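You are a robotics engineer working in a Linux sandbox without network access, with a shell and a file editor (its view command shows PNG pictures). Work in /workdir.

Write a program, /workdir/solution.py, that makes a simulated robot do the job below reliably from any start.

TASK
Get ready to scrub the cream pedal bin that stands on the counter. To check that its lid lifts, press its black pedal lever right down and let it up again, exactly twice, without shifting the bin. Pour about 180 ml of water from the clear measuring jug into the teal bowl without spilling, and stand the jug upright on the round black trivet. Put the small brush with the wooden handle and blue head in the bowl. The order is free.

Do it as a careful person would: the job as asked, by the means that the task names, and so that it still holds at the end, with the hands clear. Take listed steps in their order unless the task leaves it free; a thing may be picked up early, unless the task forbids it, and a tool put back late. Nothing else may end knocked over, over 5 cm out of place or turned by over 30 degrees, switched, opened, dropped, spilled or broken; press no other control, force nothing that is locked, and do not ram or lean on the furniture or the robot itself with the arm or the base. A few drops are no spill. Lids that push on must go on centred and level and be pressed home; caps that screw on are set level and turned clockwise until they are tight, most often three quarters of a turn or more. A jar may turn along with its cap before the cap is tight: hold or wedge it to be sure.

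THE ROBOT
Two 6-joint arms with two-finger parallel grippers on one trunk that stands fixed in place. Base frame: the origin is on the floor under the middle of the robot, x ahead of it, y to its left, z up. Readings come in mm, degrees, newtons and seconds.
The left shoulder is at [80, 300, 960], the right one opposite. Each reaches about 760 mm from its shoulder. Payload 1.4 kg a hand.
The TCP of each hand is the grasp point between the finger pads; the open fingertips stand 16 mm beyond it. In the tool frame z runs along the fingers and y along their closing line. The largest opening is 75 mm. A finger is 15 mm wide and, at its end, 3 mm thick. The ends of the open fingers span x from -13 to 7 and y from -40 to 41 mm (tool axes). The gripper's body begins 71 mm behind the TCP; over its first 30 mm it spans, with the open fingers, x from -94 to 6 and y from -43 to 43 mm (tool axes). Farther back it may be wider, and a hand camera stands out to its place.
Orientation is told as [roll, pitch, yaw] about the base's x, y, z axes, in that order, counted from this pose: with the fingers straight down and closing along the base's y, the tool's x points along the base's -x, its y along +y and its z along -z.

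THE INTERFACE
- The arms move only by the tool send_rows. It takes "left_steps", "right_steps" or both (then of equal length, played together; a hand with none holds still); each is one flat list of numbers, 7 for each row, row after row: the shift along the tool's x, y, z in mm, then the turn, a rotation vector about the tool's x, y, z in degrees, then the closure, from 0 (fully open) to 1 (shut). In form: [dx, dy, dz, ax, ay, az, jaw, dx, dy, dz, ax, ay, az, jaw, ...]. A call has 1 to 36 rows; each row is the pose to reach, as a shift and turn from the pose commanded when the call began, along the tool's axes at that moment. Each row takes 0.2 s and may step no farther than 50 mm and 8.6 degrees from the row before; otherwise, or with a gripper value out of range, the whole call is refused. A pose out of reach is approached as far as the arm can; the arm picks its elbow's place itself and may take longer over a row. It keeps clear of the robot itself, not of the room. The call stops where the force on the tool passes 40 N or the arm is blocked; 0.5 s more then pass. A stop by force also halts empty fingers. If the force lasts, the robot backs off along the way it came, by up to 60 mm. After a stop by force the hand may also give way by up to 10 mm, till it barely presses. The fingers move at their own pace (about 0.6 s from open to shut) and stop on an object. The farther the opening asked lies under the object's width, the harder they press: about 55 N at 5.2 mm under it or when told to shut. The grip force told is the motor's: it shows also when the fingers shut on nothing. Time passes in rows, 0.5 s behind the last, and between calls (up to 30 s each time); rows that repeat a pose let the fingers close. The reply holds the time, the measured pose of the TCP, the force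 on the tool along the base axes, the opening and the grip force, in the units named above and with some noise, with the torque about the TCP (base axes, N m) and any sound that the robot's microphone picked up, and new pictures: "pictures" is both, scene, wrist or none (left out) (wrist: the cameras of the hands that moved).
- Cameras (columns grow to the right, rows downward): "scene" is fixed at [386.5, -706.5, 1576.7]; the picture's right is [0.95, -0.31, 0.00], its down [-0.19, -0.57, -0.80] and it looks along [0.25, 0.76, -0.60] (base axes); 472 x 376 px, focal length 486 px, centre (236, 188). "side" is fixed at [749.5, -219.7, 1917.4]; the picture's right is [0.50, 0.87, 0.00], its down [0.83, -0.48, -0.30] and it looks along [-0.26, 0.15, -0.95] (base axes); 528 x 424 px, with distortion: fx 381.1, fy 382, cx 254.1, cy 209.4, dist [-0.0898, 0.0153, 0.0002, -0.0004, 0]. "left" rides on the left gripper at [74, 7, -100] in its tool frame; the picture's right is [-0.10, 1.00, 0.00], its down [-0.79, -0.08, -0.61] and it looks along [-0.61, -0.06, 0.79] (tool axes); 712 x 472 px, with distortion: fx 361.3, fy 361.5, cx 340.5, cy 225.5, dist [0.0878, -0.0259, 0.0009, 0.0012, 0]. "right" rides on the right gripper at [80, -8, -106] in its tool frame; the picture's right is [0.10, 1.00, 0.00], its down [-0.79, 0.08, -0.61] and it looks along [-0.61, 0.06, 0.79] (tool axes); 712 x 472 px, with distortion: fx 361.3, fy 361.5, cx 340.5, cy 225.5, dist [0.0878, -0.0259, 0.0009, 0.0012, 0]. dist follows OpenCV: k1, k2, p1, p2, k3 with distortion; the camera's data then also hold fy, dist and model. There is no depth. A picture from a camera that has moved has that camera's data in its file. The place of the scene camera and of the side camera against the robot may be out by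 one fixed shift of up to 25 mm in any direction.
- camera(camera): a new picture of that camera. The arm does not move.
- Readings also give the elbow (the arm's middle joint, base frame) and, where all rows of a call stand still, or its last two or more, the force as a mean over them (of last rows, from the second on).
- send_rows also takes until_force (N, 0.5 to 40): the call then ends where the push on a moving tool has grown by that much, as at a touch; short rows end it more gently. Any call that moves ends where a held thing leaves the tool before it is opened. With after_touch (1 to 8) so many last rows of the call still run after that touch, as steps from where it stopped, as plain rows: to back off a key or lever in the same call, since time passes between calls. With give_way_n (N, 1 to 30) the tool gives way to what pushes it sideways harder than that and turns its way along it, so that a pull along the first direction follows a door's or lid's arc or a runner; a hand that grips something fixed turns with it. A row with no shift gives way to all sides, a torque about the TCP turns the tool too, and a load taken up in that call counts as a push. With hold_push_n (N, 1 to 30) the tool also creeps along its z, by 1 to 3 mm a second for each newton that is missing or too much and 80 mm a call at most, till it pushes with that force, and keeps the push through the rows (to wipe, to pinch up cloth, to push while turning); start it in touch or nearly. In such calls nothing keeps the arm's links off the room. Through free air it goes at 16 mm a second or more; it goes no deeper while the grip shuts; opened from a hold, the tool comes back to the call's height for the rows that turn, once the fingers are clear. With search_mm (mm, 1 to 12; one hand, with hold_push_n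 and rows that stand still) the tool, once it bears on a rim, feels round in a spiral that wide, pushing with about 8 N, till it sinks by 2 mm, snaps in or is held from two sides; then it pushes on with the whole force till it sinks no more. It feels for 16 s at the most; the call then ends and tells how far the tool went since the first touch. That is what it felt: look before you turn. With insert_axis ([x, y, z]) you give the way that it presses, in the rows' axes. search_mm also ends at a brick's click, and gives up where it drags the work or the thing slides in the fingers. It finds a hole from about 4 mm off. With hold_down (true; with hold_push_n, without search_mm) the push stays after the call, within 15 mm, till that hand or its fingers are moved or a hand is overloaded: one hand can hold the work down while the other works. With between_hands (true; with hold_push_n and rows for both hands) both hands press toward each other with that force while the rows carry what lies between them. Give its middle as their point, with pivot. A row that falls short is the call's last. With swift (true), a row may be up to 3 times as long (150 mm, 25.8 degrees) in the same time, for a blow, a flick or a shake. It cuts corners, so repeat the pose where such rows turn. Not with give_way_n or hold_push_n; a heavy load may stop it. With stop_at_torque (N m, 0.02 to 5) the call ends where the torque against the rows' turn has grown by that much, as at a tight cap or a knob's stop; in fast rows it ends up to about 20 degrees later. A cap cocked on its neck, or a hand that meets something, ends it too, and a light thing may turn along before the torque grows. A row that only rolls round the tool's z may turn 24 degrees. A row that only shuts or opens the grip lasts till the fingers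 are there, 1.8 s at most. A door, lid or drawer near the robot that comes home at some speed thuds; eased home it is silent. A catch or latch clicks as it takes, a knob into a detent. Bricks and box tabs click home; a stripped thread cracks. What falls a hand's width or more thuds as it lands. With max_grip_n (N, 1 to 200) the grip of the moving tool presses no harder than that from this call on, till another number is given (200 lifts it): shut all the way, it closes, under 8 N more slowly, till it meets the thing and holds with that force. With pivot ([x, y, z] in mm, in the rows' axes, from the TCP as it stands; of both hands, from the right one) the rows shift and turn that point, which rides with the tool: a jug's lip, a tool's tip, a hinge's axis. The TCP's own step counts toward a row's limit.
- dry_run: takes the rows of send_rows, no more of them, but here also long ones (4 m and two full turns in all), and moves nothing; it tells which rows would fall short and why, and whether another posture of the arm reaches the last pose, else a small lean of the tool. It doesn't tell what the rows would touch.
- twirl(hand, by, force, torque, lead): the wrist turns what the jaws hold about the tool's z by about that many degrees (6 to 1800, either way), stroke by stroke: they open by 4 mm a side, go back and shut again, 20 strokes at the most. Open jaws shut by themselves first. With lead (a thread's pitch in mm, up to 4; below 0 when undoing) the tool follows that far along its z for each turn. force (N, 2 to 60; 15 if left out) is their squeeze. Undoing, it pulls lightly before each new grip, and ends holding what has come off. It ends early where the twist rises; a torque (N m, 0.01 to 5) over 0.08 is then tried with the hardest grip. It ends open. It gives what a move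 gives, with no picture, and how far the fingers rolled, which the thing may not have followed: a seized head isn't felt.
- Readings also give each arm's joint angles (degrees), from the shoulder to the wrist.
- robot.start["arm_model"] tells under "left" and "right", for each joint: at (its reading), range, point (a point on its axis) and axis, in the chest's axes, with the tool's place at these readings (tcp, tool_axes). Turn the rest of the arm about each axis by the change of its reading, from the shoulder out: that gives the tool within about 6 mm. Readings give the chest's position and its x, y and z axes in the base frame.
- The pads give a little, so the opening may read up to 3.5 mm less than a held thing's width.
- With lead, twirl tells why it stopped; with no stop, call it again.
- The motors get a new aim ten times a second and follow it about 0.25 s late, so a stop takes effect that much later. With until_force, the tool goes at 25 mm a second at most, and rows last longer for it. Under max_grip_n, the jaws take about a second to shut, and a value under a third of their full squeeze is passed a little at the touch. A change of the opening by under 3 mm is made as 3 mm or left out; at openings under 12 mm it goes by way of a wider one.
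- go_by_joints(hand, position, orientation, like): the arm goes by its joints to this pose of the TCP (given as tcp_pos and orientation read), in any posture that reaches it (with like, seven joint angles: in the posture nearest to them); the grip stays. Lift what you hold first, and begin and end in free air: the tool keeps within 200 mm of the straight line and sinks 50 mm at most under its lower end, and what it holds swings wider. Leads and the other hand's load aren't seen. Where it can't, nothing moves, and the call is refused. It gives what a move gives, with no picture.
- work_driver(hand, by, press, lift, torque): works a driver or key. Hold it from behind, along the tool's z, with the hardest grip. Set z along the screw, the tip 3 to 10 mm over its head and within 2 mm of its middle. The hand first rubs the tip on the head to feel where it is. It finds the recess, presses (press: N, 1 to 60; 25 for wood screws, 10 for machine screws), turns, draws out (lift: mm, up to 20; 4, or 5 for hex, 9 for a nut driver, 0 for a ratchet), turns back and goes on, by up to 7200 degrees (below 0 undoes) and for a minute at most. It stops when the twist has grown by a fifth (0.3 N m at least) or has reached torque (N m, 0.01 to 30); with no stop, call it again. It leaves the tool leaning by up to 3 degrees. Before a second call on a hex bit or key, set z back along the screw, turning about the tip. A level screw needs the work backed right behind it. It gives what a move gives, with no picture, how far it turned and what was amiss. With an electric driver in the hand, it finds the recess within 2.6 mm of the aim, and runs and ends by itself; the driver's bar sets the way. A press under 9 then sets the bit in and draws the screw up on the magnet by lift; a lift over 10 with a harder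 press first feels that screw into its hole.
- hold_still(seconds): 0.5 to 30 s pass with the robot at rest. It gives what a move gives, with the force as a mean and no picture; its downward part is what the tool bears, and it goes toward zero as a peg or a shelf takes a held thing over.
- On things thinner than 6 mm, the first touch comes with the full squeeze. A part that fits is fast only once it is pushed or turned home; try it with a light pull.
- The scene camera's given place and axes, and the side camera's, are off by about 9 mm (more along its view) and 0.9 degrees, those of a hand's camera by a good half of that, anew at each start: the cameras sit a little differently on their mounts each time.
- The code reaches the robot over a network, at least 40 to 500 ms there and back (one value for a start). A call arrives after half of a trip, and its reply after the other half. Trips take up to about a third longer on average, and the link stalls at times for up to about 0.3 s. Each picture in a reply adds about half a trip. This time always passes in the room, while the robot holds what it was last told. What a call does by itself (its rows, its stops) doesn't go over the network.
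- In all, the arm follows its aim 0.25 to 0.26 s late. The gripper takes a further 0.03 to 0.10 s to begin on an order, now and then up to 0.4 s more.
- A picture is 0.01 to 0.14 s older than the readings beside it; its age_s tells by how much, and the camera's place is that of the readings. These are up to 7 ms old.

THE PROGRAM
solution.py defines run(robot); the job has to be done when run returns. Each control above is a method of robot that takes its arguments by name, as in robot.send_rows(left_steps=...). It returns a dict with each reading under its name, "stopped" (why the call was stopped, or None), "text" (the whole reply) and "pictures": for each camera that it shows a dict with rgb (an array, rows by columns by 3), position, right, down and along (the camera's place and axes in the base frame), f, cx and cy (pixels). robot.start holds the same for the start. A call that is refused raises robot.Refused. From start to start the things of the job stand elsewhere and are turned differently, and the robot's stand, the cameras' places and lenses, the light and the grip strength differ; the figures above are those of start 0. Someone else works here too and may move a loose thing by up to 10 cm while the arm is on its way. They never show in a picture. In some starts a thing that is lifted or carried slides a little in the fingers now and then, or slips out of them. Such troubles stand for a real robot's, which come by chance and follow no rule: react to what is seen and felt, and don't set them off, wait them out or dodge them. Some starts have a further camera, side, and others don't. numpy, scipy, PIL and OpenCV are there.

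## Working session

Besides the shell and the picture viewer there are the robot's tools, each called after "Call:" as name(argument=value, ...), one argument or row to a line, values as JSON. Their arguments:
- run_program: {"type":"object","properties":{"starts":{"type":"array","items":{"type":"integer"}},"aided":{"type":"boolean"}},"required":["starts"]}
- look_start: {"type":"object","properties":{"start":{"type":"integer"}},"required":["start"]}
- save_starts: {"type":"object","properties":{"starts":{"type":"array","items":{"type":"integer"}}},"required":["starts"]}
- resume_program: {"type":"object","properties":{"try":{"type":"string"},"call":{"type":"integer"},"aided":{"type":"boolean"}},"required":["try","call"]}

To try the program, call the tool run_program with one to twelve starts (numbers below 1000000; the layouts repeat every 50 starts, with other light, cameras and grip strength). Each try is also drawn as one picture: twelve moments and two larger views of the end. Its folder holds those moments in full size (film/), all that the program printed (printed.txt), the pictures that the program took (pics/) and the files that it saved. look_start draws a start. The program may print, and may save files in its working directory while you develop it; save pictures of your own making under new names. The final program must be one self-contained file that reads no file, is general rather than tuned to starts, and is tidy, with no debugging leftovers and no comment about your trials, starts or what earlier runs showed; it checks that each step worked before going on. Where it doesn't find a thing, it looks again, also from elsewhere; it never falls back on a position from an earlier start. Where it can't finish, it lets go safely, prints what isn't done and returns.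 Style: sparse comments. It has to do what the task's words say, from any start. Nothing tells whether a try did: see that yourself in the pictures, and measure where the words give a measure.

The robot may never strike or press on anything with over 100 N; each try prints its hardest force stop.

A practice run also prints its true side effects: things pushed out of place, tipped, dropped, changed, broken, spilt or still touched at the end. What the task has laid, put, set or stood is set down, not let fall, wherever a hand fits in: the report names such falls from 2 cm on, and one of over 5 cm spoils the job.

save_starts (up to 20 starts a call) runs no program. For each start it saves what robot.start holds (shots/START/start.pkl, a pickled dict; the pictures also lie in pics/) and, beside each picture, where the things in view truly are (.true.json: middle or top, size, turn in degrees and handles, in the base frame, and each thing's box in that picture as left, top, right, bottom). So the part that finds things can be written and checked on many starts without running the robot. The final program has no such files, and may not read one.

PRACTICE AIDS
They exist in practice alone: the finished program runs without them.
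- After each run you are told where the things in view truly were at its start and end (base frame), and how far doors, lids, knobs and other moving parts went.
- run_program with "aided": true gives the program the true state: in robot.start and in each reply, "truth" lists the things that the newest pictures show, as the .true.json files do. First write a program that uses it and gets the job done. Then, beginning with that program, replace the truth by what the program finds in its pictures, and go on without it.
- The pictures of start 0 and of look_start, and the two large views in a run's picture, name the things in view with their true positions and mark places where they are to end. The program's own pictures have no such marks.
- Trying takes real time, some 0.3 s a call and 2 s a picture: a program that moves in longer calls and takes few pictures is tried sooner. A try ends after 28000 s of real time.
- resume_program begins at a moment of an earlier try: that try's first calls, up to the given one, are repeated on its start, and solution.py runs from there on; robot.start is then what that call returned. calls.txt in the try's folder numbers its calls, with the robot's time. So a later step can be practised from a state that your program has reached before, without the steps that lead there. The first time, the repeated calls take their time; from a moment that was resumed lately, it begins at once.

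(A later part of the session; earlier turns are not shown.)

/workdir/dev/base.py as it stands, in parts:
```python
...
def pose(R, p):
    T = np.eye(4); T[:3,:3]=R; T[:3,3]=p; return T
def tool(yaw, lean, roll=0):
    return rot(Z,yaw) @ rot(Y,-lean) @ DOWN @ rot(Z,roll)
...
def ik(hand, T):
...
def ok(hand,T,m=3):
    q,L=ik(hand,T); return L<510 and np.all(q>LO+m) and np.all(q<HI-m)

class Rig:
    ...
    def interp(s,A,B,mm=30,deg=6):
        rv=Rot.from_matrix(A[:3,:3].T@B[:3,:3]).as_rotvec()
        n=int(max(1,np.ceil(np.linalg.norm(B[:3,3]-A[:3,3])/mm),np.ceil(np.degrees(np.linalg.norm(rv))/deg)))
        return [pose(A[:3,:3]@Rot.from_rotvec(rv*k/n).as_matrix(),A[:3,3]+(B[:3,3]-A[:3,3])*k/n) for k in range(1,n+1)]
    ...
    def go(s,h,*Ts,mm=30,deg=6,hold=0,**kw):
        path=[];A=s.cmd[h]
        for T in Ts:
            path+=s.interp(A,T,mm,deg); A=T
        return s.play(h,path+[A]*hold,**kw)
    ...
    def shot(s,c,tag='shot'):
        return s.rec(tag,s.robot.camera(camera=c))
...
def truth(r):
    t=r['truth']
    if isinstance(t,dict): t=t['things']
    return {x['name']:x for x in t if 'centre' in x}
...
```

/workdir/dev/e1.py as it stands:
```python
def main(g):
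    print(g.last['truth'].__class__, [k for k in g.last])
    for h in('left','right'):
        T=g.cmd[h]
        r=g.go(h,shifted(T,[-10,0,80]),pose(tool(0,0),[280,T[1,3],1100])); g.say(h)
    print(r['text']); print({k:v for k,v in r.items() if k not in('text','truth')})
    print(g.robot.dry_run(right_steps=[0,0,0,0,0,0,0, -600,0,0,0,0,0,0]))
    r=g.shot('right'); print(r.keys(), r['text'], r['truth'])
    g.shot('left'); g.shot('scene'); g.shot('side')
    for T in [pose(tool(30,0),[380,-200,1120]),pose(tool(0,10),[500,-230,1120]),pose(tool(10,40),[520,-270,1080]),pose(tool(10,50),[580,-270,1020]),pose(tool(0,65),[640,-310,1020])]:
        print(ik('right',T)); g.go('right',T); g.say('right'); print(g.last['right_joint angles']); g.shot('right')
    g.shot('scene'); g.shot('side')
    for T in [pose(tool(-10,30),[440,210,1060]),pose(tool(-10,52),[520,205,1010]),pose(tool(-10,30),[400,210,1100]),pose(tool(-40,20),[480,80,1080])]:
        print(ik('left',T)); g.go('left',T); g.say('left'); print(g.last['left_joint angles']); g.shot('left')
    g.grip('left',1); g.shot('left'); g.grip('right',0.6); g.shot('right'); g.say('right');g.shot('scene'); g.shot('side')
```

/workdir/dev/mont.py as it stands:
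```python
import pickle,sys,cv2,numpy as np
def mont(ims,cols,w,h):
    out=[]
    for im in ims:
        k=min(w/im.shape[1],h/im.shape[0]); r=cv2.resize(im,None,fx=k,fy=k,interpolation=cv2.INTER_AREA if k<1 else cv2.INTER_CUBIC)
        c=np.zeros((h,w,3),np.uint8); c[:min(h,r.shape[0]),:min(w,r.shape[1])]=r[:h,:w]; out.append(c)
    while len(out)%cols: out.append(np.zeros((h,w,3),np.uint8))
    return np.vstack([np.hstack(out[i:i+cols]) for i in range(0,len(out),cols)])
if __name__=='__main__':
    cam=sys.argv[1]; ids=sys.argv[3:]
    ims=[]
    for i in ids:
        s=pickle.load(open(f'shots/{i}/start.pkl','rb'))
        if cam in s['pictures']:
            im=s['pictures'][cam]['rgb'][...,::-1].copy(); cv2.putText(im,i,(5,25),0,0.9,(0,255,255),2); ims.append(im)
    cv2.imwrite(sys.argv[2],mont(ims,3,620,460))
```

```bash
cd /workdir; sed -i 's/pose(tool(0,0),\[280,T\[1,3\],1100\])/pose(tool(0,25),[300,T[1,3],1100])/; s/pose(tool(30,0),\[380,-200,1120\]),pose(tool(0,10),\[500,-230,1120\])/pose(tool(30,28),[400,-200,1120]),pose(tool(0,32),[490,-230,1100])/; s/pose(tool(-40,20),\[480,80,1080\])/pose(tool(-40,32),[470,90,1080])/' dev/e1.py; cat dev/base.py dev/e1.py > solution.py; cd dev; python3 -c "
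from base import *
np.set_printoptions(precision=1,suppress=True)
for T in [pose(tool(0,25),[300,-300,1100]),pose(tool(30,28),[400,-200,1120]),pose(tool(0,32),[490,-230,1100])]: print(ik('right',T))
for T in [pose(tool(-40,32),[470,90,1080])]: print(ik('left',T))
"
```

```text
(array([  0. , -13.9,  89.3,  79.7,   0. ,   0. ]), np.float64(408.24315614702584))
(array([ 14.7,  10.6,  61.1,  81.1,   7.1, -13.6]), np.float64(472.8390160693052))
(array([10.5, 24.3, 49.3, 74.8, -5.5,  8.9]), np.float64(491.583279705848))
(array([-25.5,  29.4,  46.5,  72.9,  -7.6,  12.3]), np.float64(495.2630353549313))
```

Call:
run_program(
  starts=[0],
  aided=true,
)

```text
start 0: the program ran to its end; ended at 28 s after 33 calls; force stops 0; side effects: none; picture: runs/003_start0/film.png
truly, at the start (base frame, mm): pedal middle [570.0, 200.0, 954.0], turned to -0.0 degrees (shut 0.0, open 6.0); measuring jug middle [743.0, -224.0, 987.0], turned -96.0 degrees; teal bowl middle [630.0, -20.0, 949.0], turned -90.0 degrees; trivet top [560.0, -240.0, 933.0], turned -90.0 degrees; pastry brush middle [550.0, -98.0, 921.0], turned 0.0 degrees; trivet middle [560.0, -240.0, 924.0], turned -90.0 degrees; pedal bin middle [720.0, 200.0, 1087.0], turned -90.0 degrees; mushroom gills middle [571.0, -574.0, 940.0], turned -90.0 degrees; mushroom gills middle [563.0, -584.0, 940.0], turned -90.0 degrees; mushroom gills middle [590.0, -571.0, 940.0], turned -90.0 degrees; mushroom gills middle [562.0, -606.0, 940.0], turned -90.0 degrees; mushroom gills middle [609.0, -574.0, 940.0], turned -90.0 degrees; back right burner knob middle [574.0, 670.0, 848.0], turned to 0.0 degrees (shut 0.0, open 190.0); top kitchen unit drawer middle [788.0, 194.0, 790.0], slid to 0.0 (shut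 0.0, open 635.0); portobello mushroom middle [590.0, -600.0, 933.0], turned -90.0 degrees; mushroom gills middle [566.0, -622.0, 940.0], turned -90.0 degrees
truly, at the end (base frame, mm): pedal middle [570.0, 200.0, 954.0], turned to -0.0 degrees (shut 0.0, open 6.0); measuring jug middle [743.0, -224.0, 987.0], turned -96.0 degrees; teal bowl middle [630.0, -20.0, 949.0], turned -90.0 degrees; trivet top [560.0, -240.0, 933.0], turned -90.0 degrees; pastry brush middle [550.0, -98.0, 921.0], turned 0.0 degrees; trivet middle [560.0, -240.0, 924.0], turned -90.0 degrees; mushroom gills middle [590.0, -571.0, 940.0], turned -90.0 degrees; mushroom gills middle [609.0, -574.0, 940.0], turned -90.0 degrees; mushroom gills middle [571.0, -574.0, 940.0], turned -90.0 degrees; pedal bin middle [720.0, 200.0, 1087.0], turned -90.0 degrees; mushroom gills middle [617.0, -584.0, 940.0], turned -90.0 degrees; mushroom gills middle [563.0, -584.0, 940.0], turned -90.0 degrees; mushroom stem middle [590.0, -600.0, 951.0], turned -90.0 degrees; mushroom gills middle [618.0, -606.0, 940.0], turned -90.0 degrees; portobello mushroom middle [590.0, -600.0, 933.0], turned -90.0 degrees; mushroom gills middle [562.0, -606.0, 940.0], turned -90.0 degrees
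truly, parts that move: pedal turns from 0 (shut) to 6 (open) degrees: -0 at the start, -0 to -0 on the way, -0 at the end; back right burner knob turns from 0 (shut) to 190 (open) degrees: 0 at the start, 0 to 0 on the way, 0 at the end; top kitchen unit drawer slides from 0 (shut) to 635 (open) mm: 0 at the start, 0 to 0 on the way, 0 at the end; left pot cupboard door turns from 0 (shut) to 108 (open) degrees: 0 at the start, 0 to 0 on the way, 0 at the end
([10.46532698, 24.28970711, 49.30120881, 74.83941319, -5.52354457,
        8.90278672]), np.float64(491.583279705848))
 right t 9.8 pos [486.1, -229.4, 1100.6] err [-3.9  0.6  0.6] [-0.5  0.3 -0.4] F [-5.8, 0.1, -5.0] [-0.02, 0.03, 0.02] w 74.9 0.1
[10.5, 23.7, 0.0, 49.8, 75.1, 95.0, 8.5]
(array([ 2.54797796, 18.12584389, 66.75382193, 55.35945671,  4.78212417,
       -5.72189054]), np.float64(462.0075303893874))
 right t 11.4 pos [520.8, -269.8, 1077.8] err [ 0.8  0.2 -2.2] [0.3 0.7 0.3] F [1.6, 0.4, 1.0] [-0.06, 0.06, -0.06] w 74.9 0.0
[2.7, 19.0, 0.0, 65.8, 56.2, 85.6, -5.3]
(array([ 1.73031896, 20.80021217, 82.60159779, 26.89334258,  6.32581476,
       -5.33737796]), np.float64(425.86993165874605))
 right t 13.0 pos [578.8, -269.3, 1029.5] err [-1.2  0.7  9.5] [ 0.5 -0.7 -0.3] F [0.9, 0.8, 3.6] [-0.06, 0.12, 0.0] w 74.9 0.0
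[2.0, 20.0, 0.0, 81.9, 27.6, 84.3, -5.3]
(array([-1.27956484, 24.96683615, 87.46597575,  2.57266162,  1.15966235,
       -0.54084132]), np.float64(413.1120159930984))
 right t 14.7 pos [638.4, -307.2, 1025.4] err [-1.6  2.8  5.4] [-0.5 -0.1 -0.5] F [-4.5, 1.2, 0.2] [-0.01, 0.0, 0.04] w 74.9 0.1
[-1.1, 24.4, 0.0, 87.1, 3.4, 88.5, -1.0]
(array([-13.76009129,  10.06881892,  77.53105633,  62.45355934,
         1.87903326,  -3.25750301]), np.float64(438.3523870496271))
 left t 17.4 pos [436.5, 211.8, 1063.4] err [-3.5  1.8  3.4] [ 0.   0.1 -0.2] F [-6.8, 2.7, -4.0] [-0.02, -0.02, -0.07] w 74.9 0.1
[13.6, 9.6, 0.0, 77.3, 63.3, 91.8, 3.2]
(array([-12.14413739,   8.00568901, 102.33150302,  17.68227792,
         1.6894538 ,  -1.32044553]), np.float64(369.6220743251032))
 left t 19.1 pos [520.1, 205.3, 1012.2] err [0.1 0.3 2.2] [-0.  -0.1 -0.2] F [4.5, -2.8, 2.5] [0.0, 0.07, 0.07] w 74.9 0.0
[12.1, 7.9, 0.0, 102.0, 18.0, 91.6, 1.5]
(array([-15.53820267,   4.64869629,  73.99810159,  71.46914766,
         2.76586544,  -4.79995677]), np.float64(446.5443210086976))
 left t 21.2 pos [401.7, 210.9, 1102.0] err [1.7 0.9 2. ] [ 0.1 -0.8  0.3] F [1.1, -1.1, -0.2] [-0.02, -0.08, 0.0] w 74.9 0.1
[15.4, 4.4, 0.0, 74.1, 70.8, 92.7, 4.4]
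(array([-25.53560641,  29.42440246,  46.51752851,  72.88149264,
        -7.60612395,  12.33952324]), np.float64(495.2630353549313))
 left t 23.7 pos [470.7, 91.1, 1082.1] err [0.7 1.1 2.1] [-0.7 -0.6 -0.1] F [1.6, -0.9, 0.8] [0.08, 0.01, 0.08] w 74.9 0.0
[25.6, 28.7, 0.0, 47.3, 72.0, 83.0, -12.1]
 right t 27.5 pos [639.3, -307.9, 1025.7] err [-0.7  2.1  5.7] [-0.4 -0.5 -0.3] F [-0.8, 0.5, 0.9] [0.0, -0.01, 0.02] w 30.4 0.0
```

```bash
cd /workdir; ls runs/003_start0 runs/003_start0/pics; head -c 5000 runs/003_start0/printed.txt | cut -c1-900; head -c 600 runs/003_start0/calls.txt; cat > dev/mp.py <<'E'
import sys,cv2,os
from mont import mont
# mp.py out cols w h files
out,cols,w,h=sys.argv[1],*map(int,sys.argv[2:5])
ims=[]
for f in sys.argv[5:]:
    im=cv2.imread(f)
    if 'left' in f or 'right' in f: im=im[::-1,::-1].copy()
    cv2.putText(im,os.path.basename(f)[:-4],(5,20),0,0.6,(0,255,255),2); ims.append(im)
cv2.imwrite(out,mont(ims,cols,w,h))
E
python3 dev/mp.py view/a.png 2 890 590 $(ls runs/003_start0/pics/*right.png | grep -v 000 | head -6)
```

```text
runs/003_start0:
calls.txt
film
film.png
log.pkl
pics
printed.txt
solution.py

runs/003_start0/pics:
000_left.json
000_left.png
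000_right.json
000_right.png
000_scene.json
000_scene.png
000_side.json
000_side.png
004_right.json
004_right.png
006_left.json
006_left.png
007_scene.json
007_scene.png
008_side.json
008_side.png
010_right.json
010_right.png
012_right.json
012_right.png
015_right.json
015_right.png
017_right.json
017_right.png
019_right.json
019_right.png
020_scene.json
020_scene.png
021_side.json
021_side.png
023_left.json
023_left.png
025_left.json
025_left.png
028_left.json
028_left.png
030_left.json
030_left.png
032_left.json
032_left.png
035_right.json
035_right.png
036_scene.json
036_scene.png
037_side.json
037_side.png
<class 'list'> ['stopped', 'text', 't', 'left_tcp_pos', 'left_orientation', 'left_ft_force', 'left_torque', 'left_width', 'left_gripper_force', 'left_joint angles', 'left_elbow', 'right_tcp_pos', 'right_orientation', 'right_ft_force', 'right_torque', 'right_width', 'right_gripper_force', 'right_joint angles', 'right_elbow', 'chest position', 'chest axes', 'truth', 'pictures', 'arm_model']
 left t 2.5 pos [299.9, 297.6, 1096.0] err [-0.1  0.2 -4. ] [0.2 0.6 0.2] F [-0.9, 0.9, -2.6] [0.03, -0.07, -0.01] w 74.9 0.1
 right t 4.7 pos [302.2, -300.7, 1097.7] err [ 2.2 -0.3 -2.3] [0.1 0.4 0.1] F [-0.5, -1.0, -2.8] [-0.01, -0.04, 0.07] w 74.9 0.1
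t: 4.7
left_tcp_pos: [300.0, 297.5, 1096.1]
left_orientation: [0.0, -24.4, -0.2]
left_ft_force: [-0.2, 0.2, -2.4]
left_torque: [0.01, -0.02, -0.05]
left_width: 74.9
left_gripper_force: 0.0
left_joint angles: [0.6, -13.8, 0.0, 90.1, 79.3, 90.1, 0.3]
left_elbow: [17.1, 300.1, 1216.1]
right_tcp_pos: [302.2, -300.7, 1097.7]
right_orientation: [-0.1, -24.6, -0.1]
right_ft_force: [-0.5, -1.0, -2.8]
right_torque: [-0.01, -0.04, 0.07]
right_width: 74.9
right_gripper_force: 0.1
right_joint angles: [-0.1, -13.3, 0.0, 89.3, 79.4, 90.1, 0.0]
right_elbow: [19.1, -300.0, 1217.0]
right joints allow a turn about the tool's z of: [130.0, -130.0]
chest position: [0.0, -0.1, 959.9]
chest axes: [[1.0, 0.0, 0.0], [0.0, 1.0, 0.0], [0.0, 0.0, 1.0]]
{'stopped': None, 't': 4.7, 'left_tcp_pos': [300.0, 297.5, 1096.1], 'left_orientation': [0.0, -24.4, -0.2], 'left_ft_force': [-0.2, 0.2, -2.4], 'left_torque': [0.01, -0.02, -0.05], 'left_width': 74.9, 'left_gripper_force': 0.0, 'left_joint angles': [0.6, -13.8, 0.0, 90.1, 79.3, 90.1, 0.3], 'left_elbow': [17.1, 300.1, 1216.1], 'right_tcp_pos': [302.2, -300.7, 1097.7], 'right_orientation': [-0.1, -24.6, -0.1], 'right_ft_force': [-0.5, -1.0, -2.8], 'right_torque': [-0.01, -0.04, 0.07], 'right_width': 74.9, 'right_gripper_force': 0.1, 'right_joint angles': [-0.1, -13.3, 0.0, 89.3, 79.4, 90.1, 0.0], 'right_elbow': [19.1, -300.0, 1217.0], "right joints allow a turn about the tool's z of": [130.0, -130.0], 'chest position': [0.0, -0.1, 959.9], 'chest axes': [[1.0, 0.0, 0.0], [0.0, 1.0, 0.0], [0.0, 0.0, 1.0]], 'pictures': {}}
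{'stopped': None, 'text': 'right hand would fall short: row 2 (row 2: joint 4 at its end (1 is at the shoulder); short by 511.0 mm and 0.0 degrees; no clear posture reaches the last pose from here)', 'right hand would fall short': 'row 2 (row 2: joint 4 at its end (1 is at the shoulder); short by 511.0 mm and 0.0 degrees; no clear posture reaches the last pose from here)', 'truth': [{'name': 'pedal', 'centre': [570.0, 200.0, 954.0], 'handles': [[567.0, 200.0, 959.0]], 'moves': 'turns', 'axis': [0.0, -1.0, 0.0], 'pivot': [815.0, 200.0, 951.0], 'now': -0.0, 'shut_open': [0.0, 6.0]}, {'name': 'measuring jug', 'centre': [743.0, -224.0, 987.0], 'size': [173.0, 120.0, 145.0], 'yaw': -96.0, 'tilt': 0, 'foot_top_z': [915.0, 1060.0], 'handles': [[735.0, -304.0, 995.0]]}, {'name': 'teal bowl', 'centre': [630.0, -20.0, 949.0], 'size': [158.0, 156.0, 67.0], 'yaw': -90.0, 'tilt': 0, 'foot_top_z': [91
dict_keys(['stopped', 'text', 'taken', 'truth', 'pictures']) taken [{'name': 'pedal', 'centre': [570.0, 200.0, 954.0], 'handles': [[567.0, 20
1 2.5 s send_rows
2 4.7 s send_rows
3 4.9 s dry_run
4 5.0 s camera
5 5.3 s camera
6 5.5 s camera
7 5.8 s camera
8 7.7 s send_rows
9 7.9 s camera
10 9.8 s send_rows
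11 10.0 s camera
12 11.4 s send_rows
13 11.6 s camera
14 13.0 s send_rows
15 13.1 s camera
16 14.7 s send_rows
17 14.8 s camera
18 15.1 s camera
19 15.4 s camera
20 17.4 s send_rows
21 17.6 s camera
22 19.1 s send_rows
23 19.3 s camera
24 21.2 s send_rows
25 21.4 s camera
26 23.7 s send_rows
27 23.9 s camera
28 25.7 s send_rows
29 25.9 s camera
30 27.5 s send_rows
31 27.7 s camera
32 27.9 s camera
33 28.2 s camera
```

View /workdir/view/a.png

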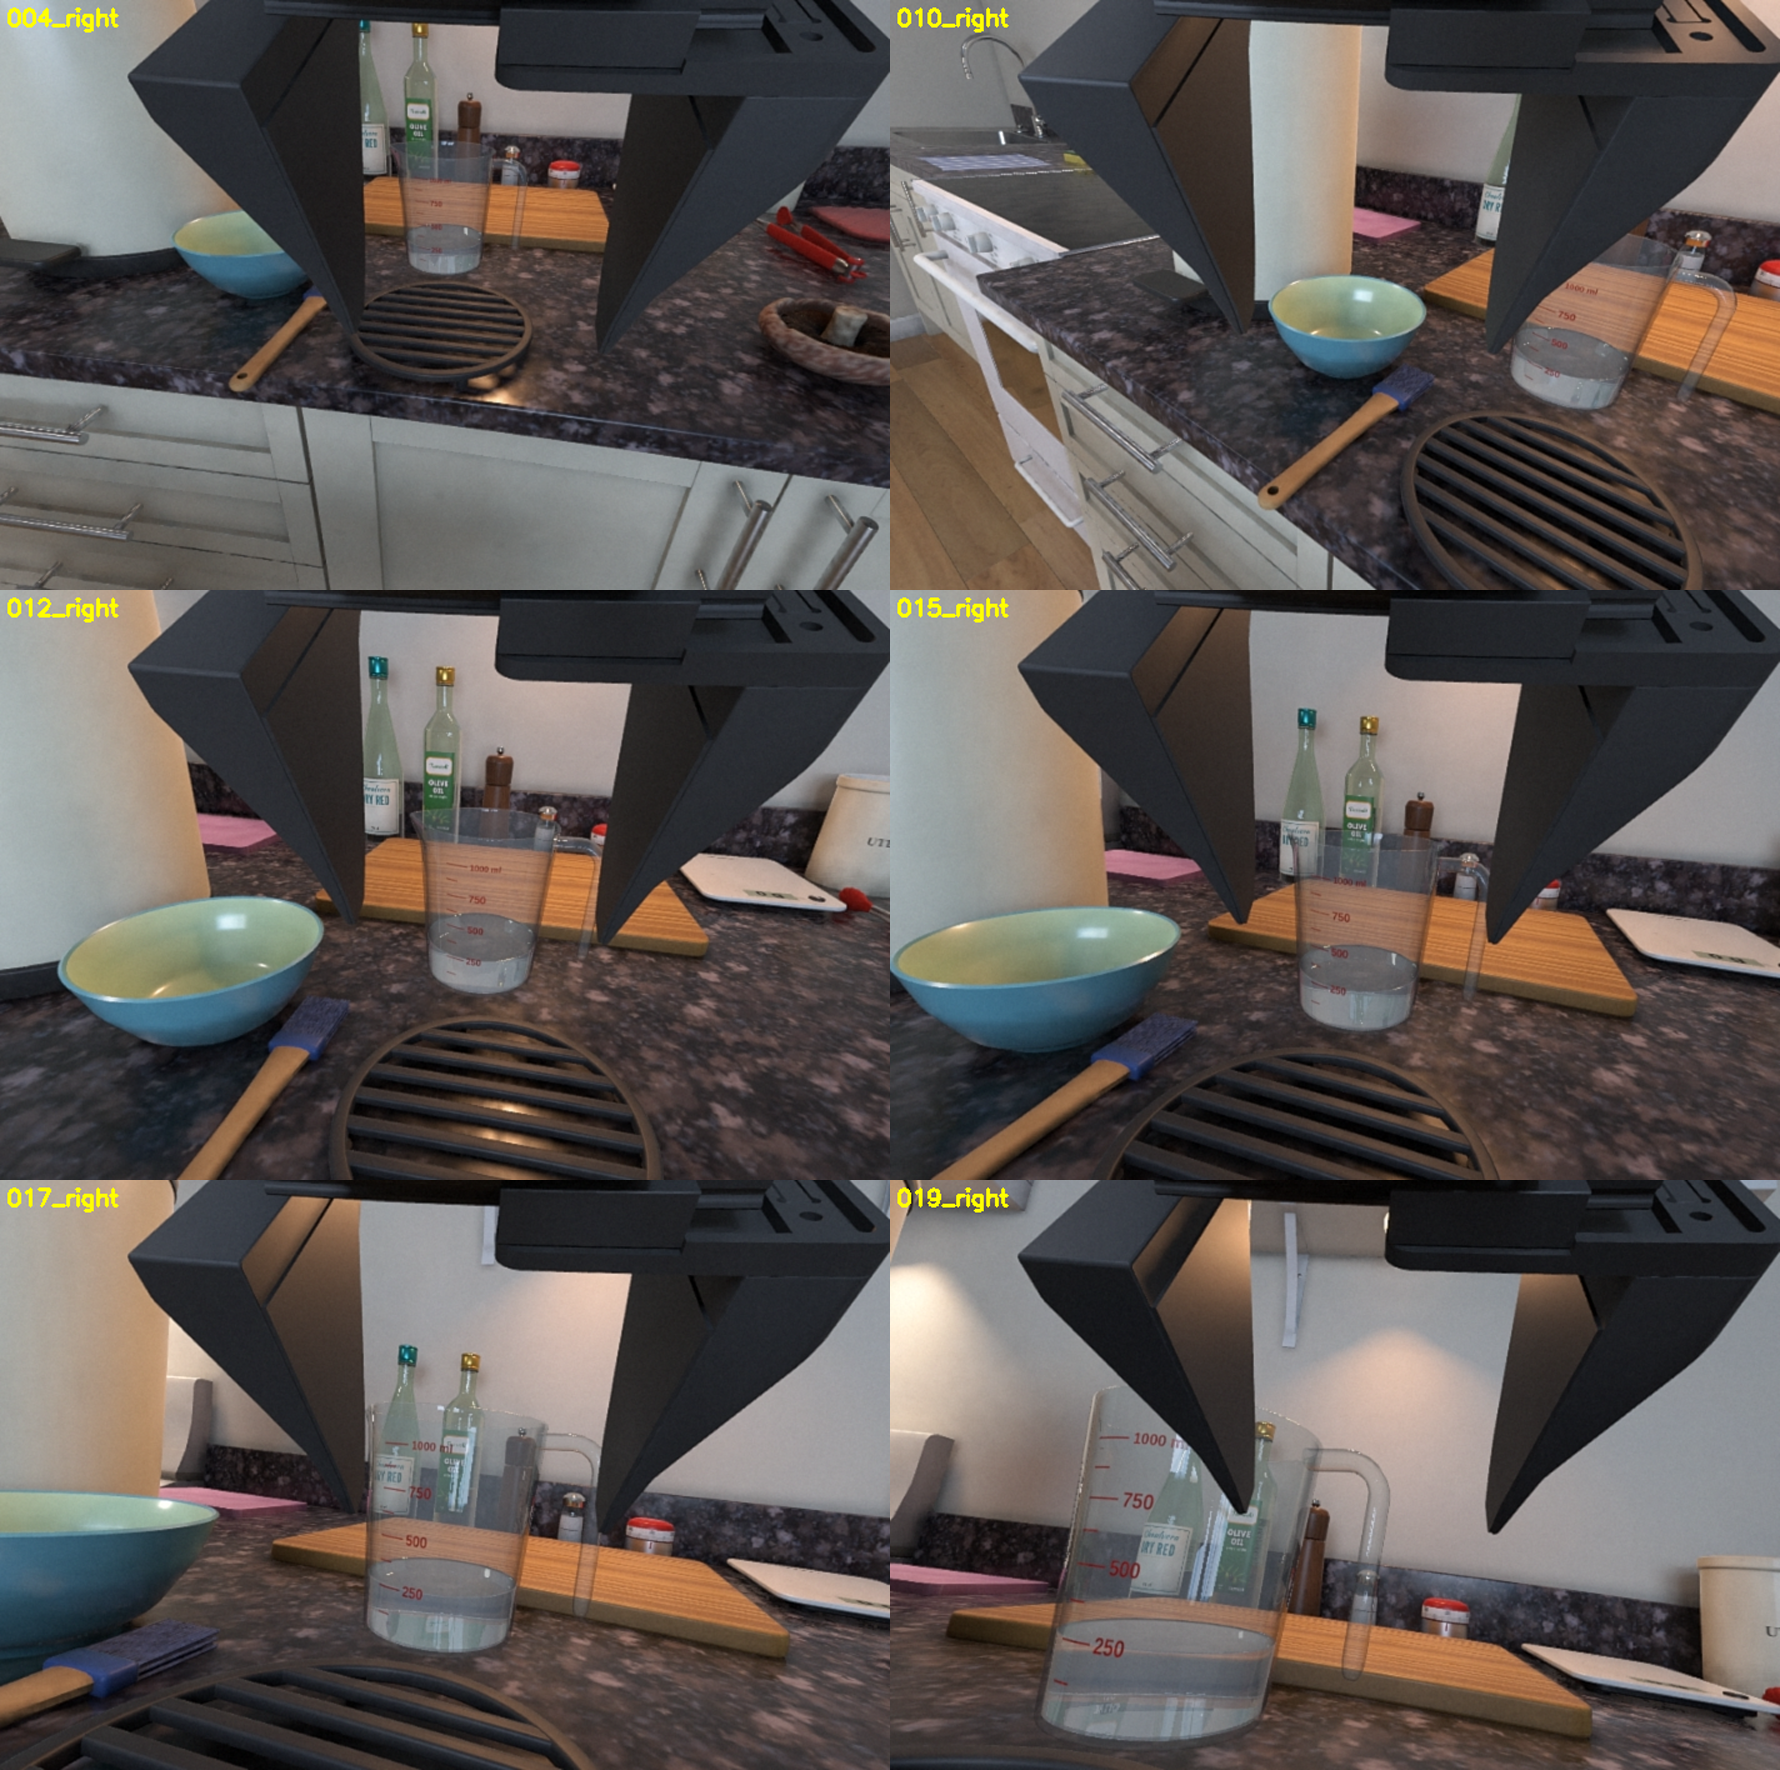

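```bash
cd /workdir; P=runs/003_start0/pics; python3 dev/mp.py view/a.png 3 620 440 $P/006_left.png $P/023_left.png $P/025_left.png $P/030_left.png $P/032_left.png $P/035_right.png $P/020_scene.png $P/036_scene.png $P/037_side.png; python3 - <<'E'
import pickle
L=pickle.load(open('/workdir/runs/003_start0/log.pkl','rb'))
for tag,r,c in L[15:18]:
    print(tag,list(r['pictures']),[x for x in r['truth'] if 'jug' in x['name'] or 'bowl' in x['name']])
E
```

```text
move [] [{'name': 'measuring jug', 'centre': [743.0, -224.0, 987.0], 'size': [173.0, 120.0, 145.0], 'yaw': -96.0, 'tilt': 0, 'foot_top_z': [915.0, 1060.0], 'handles': [[735.0, -304.0, 995.0]]}, {'name': 'teal bowl', 'centre': [630.0, -20.0, 949.0], 'size': [158.0, 156.0, 67.0], 'yaw': -90.0, 'tilt': 0, 'foot_top_z': [915.0, 982.0]}]
shot ['right'] [{'name': 'measuring jug', 'centre': [743.0, -224.0, 987.0], 'size': [173.0, 120.0, 145.0], 'yaw': -96.0, 'tilt': 0, 'foot_top_z': [915.0, 1060.0], 'handles': [[735.0, -304.0, 995.0]]}, {'name': 'teal bowl', 'centre': [630.0, -20.0, 949.0], 'size': [158.0, 156.0, 67.0], 'yaw': -90.0, 'tilt': 0, 'foot_top_z': [915.0, 982.0]}]
shot ['scene'] [{'name': 'measuring jug', 'centre': [743.0, -224.0, 987.0], 'size': [173.0, 120.0, 145.0], 'yaw': -96.0, 'tilt': 0, 'foot_top_z': [915.0, 1060.0], 'handles': [[735.0, -304.0, 995.0]]}, {'name': 'teal bowl', 'centre': [630.0, -20.0, 949.0], 'size': [158.0, 156.0, 67.0], 'yaw': -90.0, 'tilt': 0, 'foot_top_z': [915.0, 982.0]}]
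```

View /workdir/view/a.png

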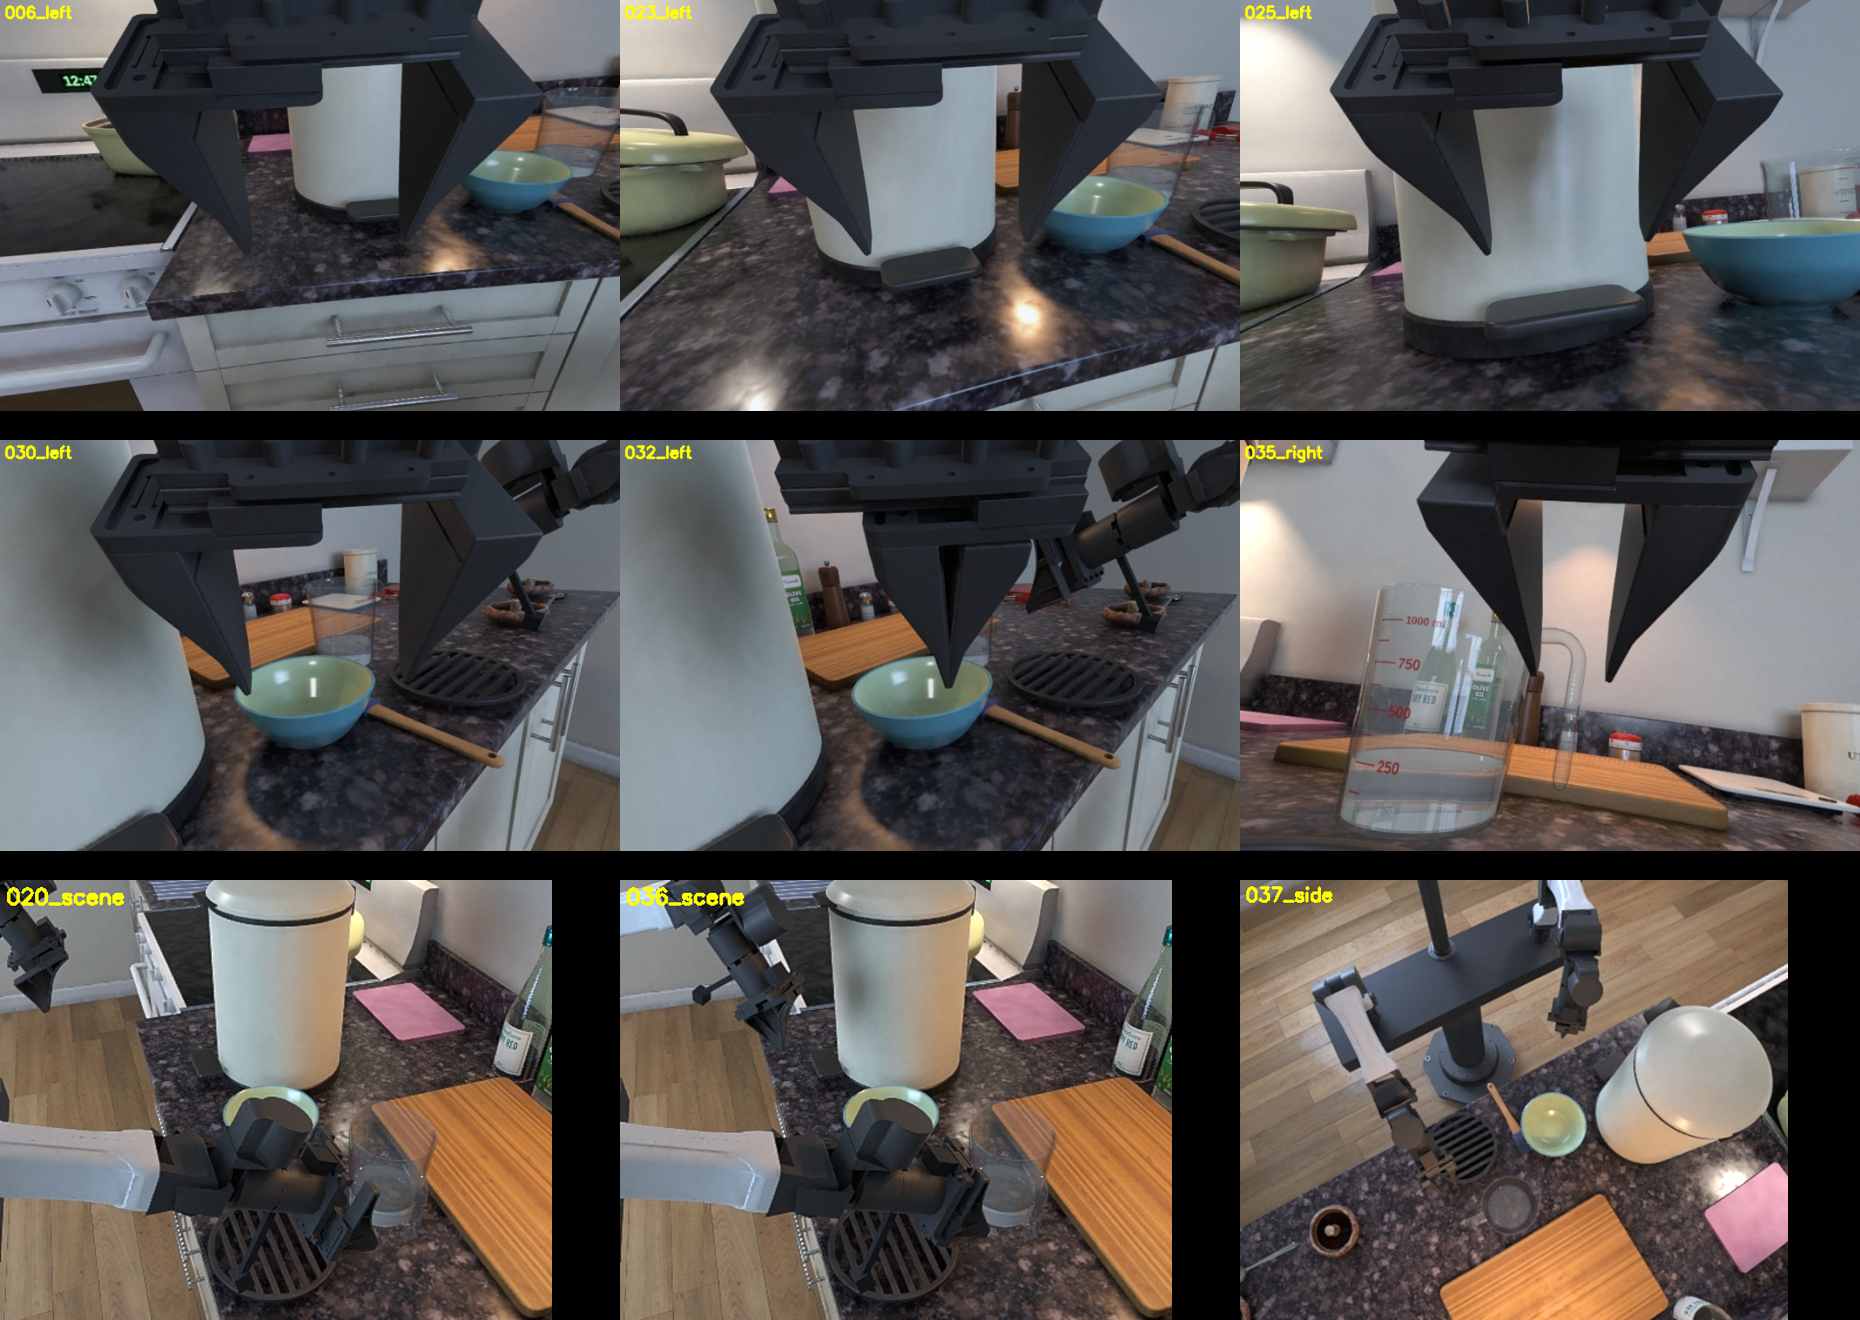

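```bash
cd /workdir; cat > dev/vis.py <<'E'
import numpy as np, cv2, pickle
from base import *
from mont import mont
def project(c,P):
    R=np.array([c['right'],c['down'],c['along']]); Q=(np.asarray(P,float)-c['position'])@R.T
    z=np.maximum(Q[...,2],1); x=Q[...,0]/z; y=Q[...,1]/z
    if 'dist' in c:
        k1,k2,p1,p2,k3=c['dist']; r=np.minimum(x*x+y*y,2.0); g=1+r*(k1+r*(k2+r*k3))
        x,y=x*g+2*p1*x*y+p2*(r+2*x*x),y*g+p1*(r+2*y*y)+2*p2*x*y
    return np.stack([c['f']*x+c['cx'],c.get('fy',c['f'])*y+c['cy']],-1)
def circ(x,y,z,r,n=72):
    a=np.linspace(0,2*np.pi,n+1); return np.c_[x+r*np.cos(a),y+r*np.sin(a),np.full(n+1,z)]
def draw(im,c,P,col=(0,255,255),k=1):
    uv=(project(c,P)+.5)*k-.5; uv=np.clip(uv,-3000,3000); cv2.polylines(im,[np.round(uv*16).astype(np.int32)],False,col,1,cv2.LINE_AA,4)
def views(run):
    L=pickle.load(open(f'/workdir/runs/{run}/log.pkl','rb'))
    return [(tag,n,p,r) for tag,r,c in L for n,p in r['pictures'].items()]
E
cd dev; python3 - <<'E'
from vis import *
V=views('003_start0'); ims=[]
for i in [4,8,9,11,12,5,15,16,18]:
    tag,n,p,r=V[i]; im=p['rgb'][...,::-1].copy()
    for P in [circ(630,-20,982,78),circ(560,-240,933,90),circ(720,200,915,125),circ(745,-208,1060,60),circ(745,-208,915,47),np.array([[447,-98,921],[653,-98,921]])]: draw(im,p,P)
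    ims.append(im[::-1,::-1])
cv2.imwrite('../view/a.png',mont(ims,3,620,412))
E
```

```text
(no output)
```

View /workdir/view/a.png

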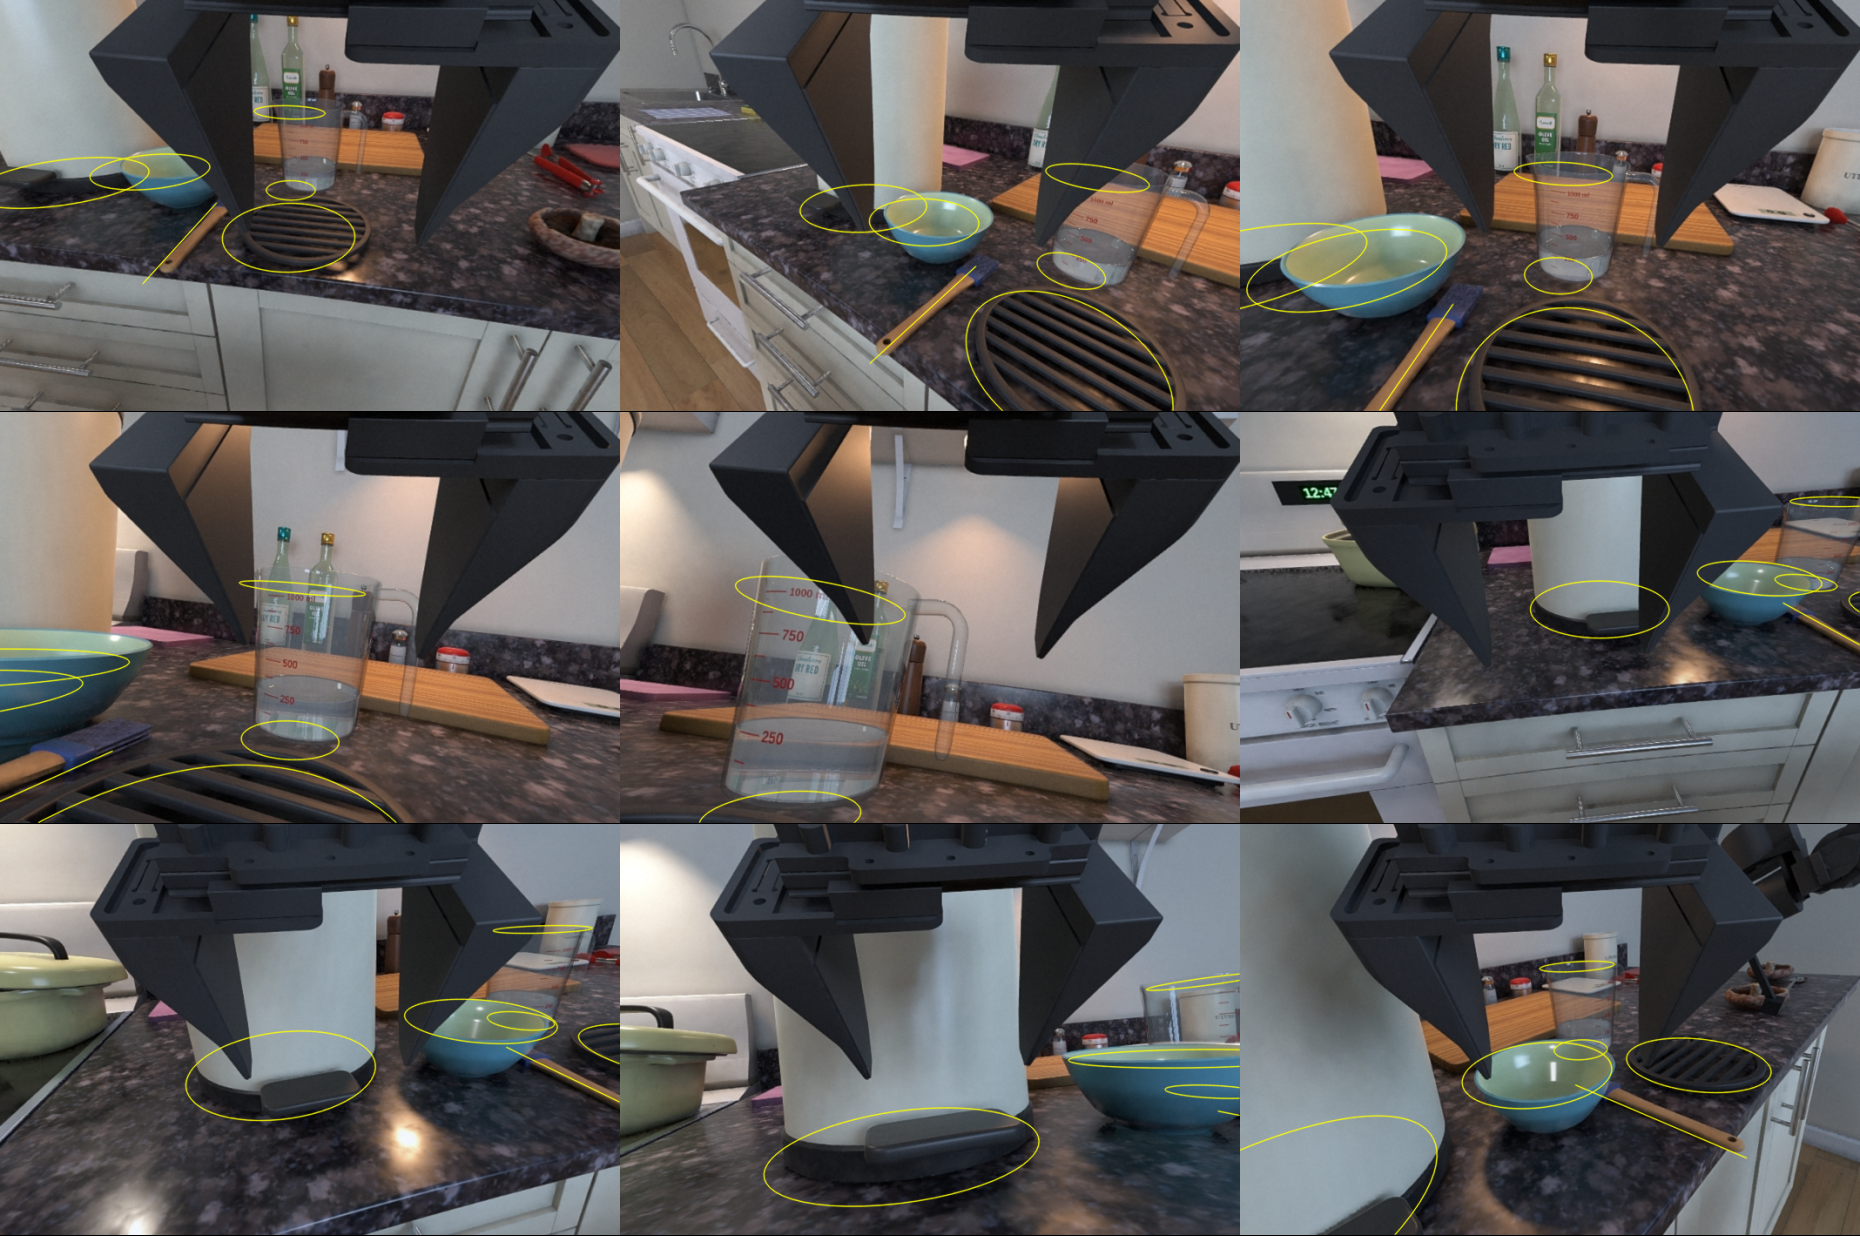

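```bash
cd /workdir; cat > dev/e2.py <<'E'
def main(g):
    t=truth(g.last); J=t['measuring jug']; H=np.array(J['handles'][0]); B=np.array(t['teal bowl']['centre']); P=np.array(t['pedal']['centre'])
    for h in('left','right'):
        T=g.cmd[h]
        g.go(h,pose(T[:3,:3],[T[0,3]-10,T[1,3],max(T[2,3],970)]),pose(tool(0,25),[290,np.sign(T[1,3])*300,1100]))
    x=B[0]; yaw=(J['yaw']+180)%180-90
    def sweep(h,Ts):
        for T in Ts:
            if not ok(h,T): print('skip',T[:3,3],ik(h,T)); continue
            for S in g.interp(g.cmd[h],T,70,14):
                if ok(h,S): g.go(h,S,pictures='wrist',hold=1)
    sweep('right',[pose(tool(0,25),[290,-300,1100]),pose(tool(25,28,20),[300,-250,1120]),pose(tool(10,28,-20),[x-230,-130,1110]),pose(tool(-15,32),[x-150,-130,1080]),pose(tool(0,40),[x-100,H[1],1070]),pose(tool(35,42),[x-60,H[1]-130,1080]),pose(tool(50,50),[x,H[1]-130,1060]),pose(tool(10,55),[H[0]-120,H[1]-40,1030]),pose(tool(yaw,68),[H[0]-110,H[1],1030]),pose(tool(yaw,68),[H[0]-60,H[1],1030]),pose(tool(yaw,50),[H[0]-130,H[1],1100])])
    g.go('right',pose(tool(0,25),[290,-300,1100]),pictures='wrist')
    sweep('left',[pose(tool(0,25),[290,300,1100]),pose(tool(-25,28,20),[290,250,1120]),pose(tool(-30,32,-20),[x-190,B[1]+110,1100]),pose(tool(-40,40),[x-130,B[1]+80,1060]),pose(tool(10,40),[x-180,B[1]+120,1060]),pose(tool(0,45),[P[0]-80,P[1],1020])])
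    g.shot('scene');g.shot('side')
E
cat dev/base.py dev/e2.py > solution.py
```

```text
(no output)
```

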